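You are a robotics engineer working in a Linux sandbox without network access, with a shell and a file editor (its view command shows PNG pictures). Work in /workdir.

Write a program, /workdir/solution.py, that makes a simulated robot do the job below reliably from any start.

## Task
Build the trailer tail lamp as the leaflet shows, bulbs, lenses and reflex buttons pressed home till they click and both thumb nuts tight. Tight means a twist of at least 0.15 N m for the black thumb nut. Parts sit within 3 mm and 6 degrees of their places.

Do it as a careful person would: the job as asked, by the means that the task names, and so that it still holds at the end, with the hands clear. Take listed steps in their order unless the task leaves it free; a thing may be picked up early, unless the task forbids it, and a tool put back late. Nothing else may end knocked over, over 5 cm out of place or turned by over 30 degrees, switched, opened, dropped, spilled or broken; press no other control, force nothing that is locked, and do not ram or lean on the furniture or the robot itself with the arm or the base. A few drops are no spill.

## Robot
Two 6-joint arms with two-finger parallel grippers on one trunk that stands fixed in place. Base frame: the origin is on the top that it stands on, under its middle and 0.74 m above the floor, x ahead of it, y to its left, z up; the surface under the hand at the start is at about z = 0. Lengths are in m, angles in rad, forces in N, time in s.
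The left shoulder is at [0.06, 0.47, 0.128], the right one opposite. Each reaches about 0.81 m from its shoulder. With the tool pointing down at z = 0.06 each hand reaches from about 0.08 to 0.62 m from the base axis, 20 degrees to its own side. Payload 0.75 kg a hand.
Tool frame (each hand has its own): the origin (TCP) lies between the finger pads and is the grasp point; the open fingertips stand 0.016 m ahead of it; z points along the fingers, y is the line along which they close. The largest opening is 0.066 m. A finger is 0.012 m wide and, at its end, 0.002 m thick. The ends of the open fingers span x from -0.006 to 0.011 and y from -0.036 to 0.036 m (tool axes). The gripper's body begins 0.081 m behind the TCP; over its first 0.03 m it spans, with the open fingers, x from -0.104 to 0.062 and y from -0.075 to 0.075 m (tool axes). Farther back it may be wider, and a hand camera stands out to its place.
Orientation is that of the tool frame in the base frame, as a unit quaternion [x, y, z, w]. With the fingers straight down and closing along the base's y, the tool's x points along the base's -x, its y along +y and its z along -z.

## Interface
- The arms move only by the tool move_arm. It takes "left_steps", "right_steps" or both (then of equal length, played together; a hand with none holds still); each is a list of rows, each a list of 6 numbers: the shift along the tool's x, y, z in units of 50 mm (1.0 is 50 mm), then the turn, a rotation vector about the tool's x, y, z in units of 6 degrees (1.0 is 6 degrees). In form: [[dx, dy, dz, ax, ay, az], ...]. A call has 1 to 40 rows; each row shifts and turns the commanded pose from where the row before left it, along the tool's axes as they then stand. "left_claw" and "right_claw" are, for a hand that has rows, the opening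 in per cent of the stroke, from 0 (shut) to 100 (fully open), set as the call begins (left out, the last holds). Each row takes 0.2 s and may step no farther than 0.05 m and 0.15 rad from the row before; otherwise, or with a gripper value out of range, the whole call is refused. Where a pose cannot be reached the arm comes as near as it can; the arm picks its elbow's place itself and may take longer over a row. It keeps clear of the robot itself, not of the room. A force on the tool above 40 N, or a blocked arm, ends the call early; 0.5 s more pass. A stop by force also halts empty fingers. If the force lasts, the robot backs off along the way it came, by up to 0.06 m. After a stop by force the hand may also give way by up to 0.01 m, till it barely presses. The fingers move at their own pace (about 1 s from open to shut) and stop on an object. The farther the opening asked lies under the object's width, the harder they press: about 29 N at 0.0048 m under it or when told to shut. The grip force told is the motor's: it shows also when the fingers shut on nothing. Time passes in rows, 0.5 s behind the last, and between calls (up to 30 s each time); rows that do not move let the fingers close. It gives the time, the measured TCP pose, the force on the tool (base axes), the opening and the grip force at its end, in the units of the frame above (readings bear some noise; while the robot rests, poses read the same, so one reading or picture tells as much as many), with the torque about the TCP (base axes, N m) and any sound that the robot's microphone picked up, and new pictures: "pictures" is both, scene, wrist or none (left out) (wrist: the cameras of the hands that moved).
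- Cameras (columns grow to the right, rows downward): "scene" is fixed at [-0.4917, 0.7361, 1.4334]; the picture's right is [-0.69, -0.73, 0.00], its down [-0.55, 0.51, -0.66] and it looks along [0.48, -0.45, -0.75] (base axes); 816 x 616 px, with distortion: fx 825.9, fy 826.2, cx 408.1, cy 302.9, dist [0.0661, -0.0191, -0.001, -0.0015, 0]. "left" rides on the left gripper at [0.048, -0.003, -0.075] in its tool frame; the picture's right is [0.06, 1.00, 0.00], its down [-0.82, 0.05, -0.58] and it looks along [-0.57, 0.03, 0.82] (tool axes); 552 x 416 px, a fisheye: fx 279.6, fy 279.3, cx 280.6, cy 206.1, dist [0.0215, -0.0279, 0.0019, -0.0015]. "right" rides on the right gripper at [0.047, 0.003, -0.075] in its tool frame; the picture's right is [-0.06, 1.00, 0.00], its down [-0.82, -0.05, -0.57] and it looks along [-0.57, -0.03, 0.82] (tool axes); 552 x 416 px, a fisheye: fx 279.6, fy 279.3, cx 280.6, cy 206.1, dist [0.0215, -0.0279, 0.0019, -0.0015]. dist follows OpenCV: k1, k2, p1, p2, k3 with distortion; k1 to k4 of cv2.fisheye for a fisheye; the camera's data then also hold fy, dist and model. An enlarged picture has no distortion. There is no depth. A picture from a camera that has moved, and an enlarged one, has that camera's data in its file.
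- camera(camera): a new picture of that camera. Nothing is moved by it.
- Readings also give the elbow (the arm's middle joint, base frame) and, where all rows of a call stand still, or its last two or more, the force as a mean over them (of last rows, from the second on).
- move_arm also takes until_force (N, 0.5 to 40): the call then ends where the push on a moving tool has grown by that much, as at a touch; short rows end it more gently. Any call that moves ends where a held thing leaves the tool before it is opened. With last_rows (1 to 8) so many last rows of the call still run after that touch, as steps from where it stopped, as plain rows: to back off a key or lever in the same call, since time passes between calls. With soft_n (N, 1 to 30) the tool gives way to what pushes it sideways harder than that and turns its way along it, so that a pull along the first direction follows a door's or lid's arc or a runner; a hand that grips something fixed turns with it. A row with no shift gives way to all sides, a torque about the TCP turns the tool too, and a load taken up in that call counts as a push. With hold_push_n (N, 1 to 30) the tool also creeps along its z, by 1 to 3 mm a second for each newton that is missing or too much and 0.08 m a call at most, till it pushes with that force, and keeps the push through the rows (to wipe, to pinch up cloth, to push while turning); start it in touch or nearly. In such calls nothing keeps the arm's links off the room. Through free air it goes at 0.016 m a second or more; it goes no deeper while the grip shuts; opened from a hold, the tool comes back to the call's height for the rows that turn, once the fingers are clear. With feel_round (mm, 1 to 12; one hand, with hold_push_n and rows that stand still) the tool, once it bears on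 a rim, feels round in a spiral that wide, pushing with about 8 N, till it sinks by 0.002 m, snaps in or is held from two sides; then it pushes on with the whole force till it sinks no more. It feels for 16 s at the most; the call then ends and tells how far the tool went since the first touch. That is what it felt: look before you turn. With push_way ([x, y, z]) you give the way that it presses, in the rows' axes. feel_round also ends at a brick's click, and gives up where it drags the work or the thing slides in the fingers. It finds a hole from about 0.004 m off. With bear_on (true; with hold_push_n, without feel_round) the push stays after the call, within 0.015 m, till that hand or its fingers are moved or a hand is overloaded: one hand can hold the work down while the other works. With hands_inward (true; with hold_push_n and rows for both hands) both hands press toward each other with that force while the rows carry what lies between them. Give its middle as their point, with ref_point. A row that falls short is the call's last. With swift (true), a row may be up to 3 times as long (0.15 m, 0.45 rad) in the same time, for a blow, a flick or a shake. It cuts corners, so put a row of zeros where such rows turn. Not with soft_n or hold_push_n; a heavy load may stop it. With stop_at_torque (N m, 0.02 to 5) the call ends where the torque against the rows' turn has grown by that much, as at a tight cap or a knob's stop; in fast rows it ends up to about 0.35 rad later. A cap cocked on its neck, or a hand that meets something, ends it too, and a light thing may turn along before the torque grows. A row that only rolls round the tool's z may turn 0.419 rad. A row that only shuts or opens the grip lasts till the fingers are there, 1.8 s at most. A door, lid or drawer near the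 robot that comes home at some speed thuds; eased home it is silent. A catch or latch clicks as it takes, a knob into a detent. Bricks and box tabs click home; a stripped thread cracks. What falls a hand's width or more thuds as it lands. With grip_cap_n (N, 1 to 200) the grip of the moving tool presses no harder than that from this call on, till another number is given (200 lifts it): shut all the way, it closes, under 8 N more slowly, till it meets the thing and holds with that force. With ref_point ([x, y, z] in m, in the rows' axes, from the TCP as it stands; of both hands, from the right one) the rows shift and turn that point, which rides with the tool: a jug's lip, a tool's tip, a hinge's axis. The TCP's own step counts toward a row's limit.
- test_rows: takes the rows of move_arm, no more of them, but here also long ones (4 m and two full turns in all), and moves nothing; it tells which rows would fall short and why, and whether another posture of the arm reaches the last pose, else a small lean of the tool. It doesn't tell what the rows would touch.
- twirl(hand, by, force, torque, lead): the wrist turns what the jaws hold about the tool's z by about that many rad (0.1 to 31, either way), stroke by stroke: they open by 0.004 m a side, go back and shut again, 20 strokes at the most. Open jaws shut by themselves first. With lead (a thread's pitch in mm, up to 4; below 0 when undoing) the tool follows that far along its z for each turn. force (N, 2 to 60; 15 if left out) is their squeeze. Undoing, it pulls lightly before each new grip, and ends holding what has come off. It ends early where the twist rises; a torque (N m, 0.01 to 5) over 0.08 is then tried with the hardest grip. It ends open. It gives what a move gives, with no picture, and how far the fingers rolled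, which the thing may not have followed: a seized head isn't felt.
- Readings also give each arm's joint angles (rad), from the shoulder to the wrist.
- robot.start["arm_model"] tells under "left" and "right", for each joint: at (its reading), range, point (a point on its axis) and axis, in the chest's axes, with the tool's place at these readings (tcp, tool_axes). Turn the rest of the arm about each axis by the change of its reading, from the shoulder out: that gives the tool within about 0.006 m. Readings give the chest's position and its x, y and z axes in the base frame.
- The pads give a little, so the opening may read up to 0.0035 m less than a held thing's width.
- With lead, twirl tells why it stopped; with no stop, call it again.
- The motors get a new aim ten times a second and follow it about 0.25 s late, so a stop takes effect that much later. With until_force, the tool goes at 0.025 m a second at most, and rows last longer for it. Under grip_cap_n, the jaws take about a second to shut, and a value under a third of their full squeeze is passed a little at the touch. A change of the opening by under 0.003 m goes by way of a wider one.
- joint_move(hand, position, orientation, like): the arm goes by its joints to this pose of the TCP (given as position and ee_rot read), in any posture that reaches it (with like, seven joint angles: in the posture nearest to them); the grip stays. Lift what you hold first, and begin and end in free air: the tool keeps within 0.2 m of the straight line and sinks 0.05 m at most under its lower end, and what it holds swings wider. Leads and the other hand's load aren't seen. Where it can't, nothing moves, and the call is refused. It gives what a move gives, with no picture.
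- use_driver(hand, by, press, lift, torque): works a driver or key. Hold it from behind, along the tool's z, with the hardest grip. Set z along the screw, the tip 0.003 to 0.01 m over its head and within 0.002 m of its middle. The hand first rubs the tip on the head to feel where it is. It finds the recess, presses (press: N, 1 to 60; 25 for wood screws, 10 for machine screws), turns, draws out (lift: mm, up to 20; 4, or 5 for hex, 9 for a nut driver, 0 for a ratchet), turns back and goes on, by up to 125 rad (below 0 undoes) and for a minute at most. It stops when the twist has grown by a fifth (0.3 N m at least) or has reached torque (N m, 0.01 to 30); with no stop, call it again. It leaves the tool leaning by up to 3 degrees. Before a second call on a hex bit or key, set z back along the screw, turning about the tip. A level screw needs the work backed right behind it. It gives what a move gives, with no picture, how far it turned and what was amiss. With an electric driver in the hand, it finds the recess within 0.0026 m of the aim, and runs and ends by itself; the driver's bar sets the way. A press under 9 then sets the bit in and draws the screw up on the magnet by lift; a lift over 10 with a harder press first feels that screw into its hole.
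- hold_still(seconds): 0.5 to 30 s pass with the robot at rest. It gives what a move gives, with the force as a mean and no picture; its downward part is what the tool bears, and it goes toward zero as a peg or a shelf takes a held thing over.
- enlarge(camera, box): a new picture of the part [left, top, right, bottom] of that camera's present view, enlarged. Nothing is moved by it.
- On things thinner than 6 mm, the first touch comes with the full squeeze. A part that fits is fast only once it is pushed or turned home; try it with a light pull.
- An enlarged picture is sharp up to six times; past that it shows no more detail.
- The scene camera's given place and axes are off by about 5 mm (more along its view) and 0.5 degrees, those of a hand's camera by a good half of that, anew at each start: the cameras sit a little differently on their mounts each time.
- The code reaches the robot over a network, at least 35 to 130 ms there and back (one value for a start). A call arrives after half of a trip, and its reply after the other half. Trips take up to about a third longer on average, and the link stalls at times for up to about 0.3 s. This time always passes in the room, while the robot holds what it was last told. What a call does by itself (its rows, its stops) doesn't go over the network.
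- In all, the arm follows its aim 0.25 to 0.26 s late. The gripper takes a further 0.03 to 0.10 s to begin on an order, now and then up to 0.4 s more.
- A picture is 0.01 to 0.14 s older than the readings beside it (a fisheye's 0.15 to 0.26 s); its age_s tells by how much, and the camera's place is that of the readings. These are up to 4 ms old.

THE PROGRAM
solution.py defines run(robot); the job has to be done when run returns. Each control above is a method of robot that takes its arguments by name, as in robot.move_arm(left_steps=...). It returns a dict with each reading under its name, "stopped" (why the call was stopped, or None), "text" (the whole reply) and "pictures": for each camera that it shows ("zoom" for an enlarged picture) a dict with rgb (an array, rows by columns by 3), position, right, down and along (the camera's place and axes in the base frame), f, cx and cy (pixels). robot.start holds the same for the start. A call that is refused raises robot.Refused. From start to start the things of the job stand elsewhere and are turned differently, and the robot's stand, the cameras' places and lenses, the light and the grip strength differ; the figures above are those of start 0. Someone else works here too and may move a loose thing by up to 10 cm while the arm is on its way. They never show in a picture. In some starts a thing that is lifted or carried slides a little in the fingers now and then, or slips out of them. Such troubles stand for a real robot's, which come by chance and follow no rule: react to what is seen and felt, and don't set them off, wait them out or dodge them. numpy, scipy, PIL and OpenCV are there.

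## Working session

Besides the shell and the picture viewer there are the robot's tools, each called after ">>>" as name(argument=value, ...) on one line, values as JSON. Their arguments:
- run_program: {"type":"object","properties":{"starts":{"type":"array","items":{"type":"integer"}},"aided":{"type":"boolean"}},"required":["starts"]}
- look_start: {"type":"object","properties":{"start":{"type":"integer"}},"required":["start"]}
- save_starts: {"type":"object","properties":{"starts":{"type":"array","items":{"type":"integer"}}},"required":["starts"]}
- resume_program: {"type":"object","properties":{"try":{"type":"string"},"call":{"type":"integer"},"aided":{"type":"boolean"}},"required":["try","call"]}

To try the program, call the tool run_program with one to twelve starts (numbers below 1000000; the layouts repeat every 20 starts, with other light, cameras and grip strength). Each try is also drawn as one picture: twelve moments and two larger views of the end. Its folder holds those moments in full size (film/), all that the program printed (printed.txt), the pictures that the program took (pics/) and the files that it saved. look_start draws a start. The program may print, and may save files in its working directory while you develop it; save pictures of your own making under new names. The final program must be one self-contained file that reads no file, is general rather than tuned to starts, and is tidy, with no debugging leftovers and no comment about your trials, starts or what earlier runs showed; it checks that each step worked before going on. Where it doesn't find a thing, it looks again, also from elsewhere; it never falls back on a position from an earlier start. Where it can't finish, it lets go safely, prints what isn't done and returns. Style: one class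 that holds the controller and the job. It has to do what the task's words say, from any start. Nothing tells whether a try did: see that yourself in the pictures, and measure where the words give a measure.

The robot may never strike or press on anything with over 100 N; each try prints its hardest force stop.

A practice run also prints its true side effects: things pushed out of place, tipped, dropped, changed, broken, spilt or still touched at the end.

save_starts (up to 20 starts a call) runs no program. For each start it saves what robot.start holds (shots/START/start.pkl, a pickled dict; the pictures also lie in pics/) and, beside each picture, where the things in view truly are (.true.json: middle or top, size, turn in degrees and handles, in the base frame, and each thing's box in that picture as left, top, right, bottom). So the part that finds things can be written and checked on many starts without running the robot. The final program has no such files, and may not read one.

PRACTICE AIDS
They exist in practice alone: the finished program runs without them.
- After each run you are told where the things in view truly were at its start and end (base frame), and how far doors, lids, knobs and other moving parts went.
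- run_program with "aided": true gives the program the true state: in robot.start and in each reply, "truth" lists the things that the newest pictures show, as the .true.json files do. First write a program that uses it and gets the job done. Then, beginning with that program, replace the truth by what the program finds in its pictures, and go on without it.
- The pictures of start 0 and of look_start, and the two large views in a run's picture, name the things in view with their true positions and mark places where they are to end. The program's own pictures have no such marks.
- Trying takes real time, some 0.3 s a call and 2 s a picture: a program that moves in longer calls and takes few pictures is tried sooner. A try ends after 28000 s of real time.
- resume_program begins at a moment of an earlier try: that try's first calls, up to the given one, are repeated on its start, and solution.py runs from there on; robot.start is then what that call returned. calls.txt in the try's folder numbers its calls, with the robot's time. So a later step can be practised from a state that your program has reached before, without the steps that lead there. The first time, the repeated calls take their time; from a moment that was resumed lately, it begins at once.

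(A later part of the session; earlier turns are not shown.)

View /workdir/pics/m.png

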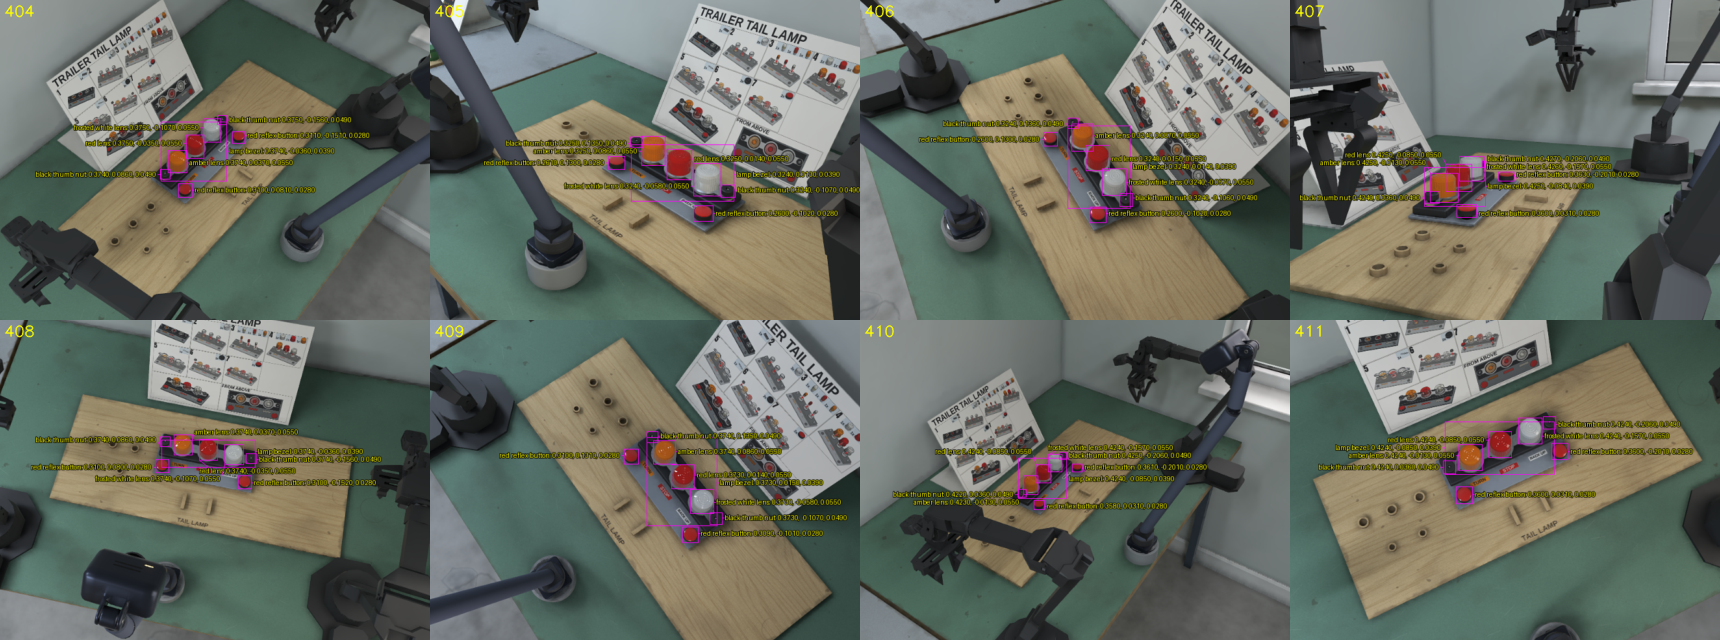

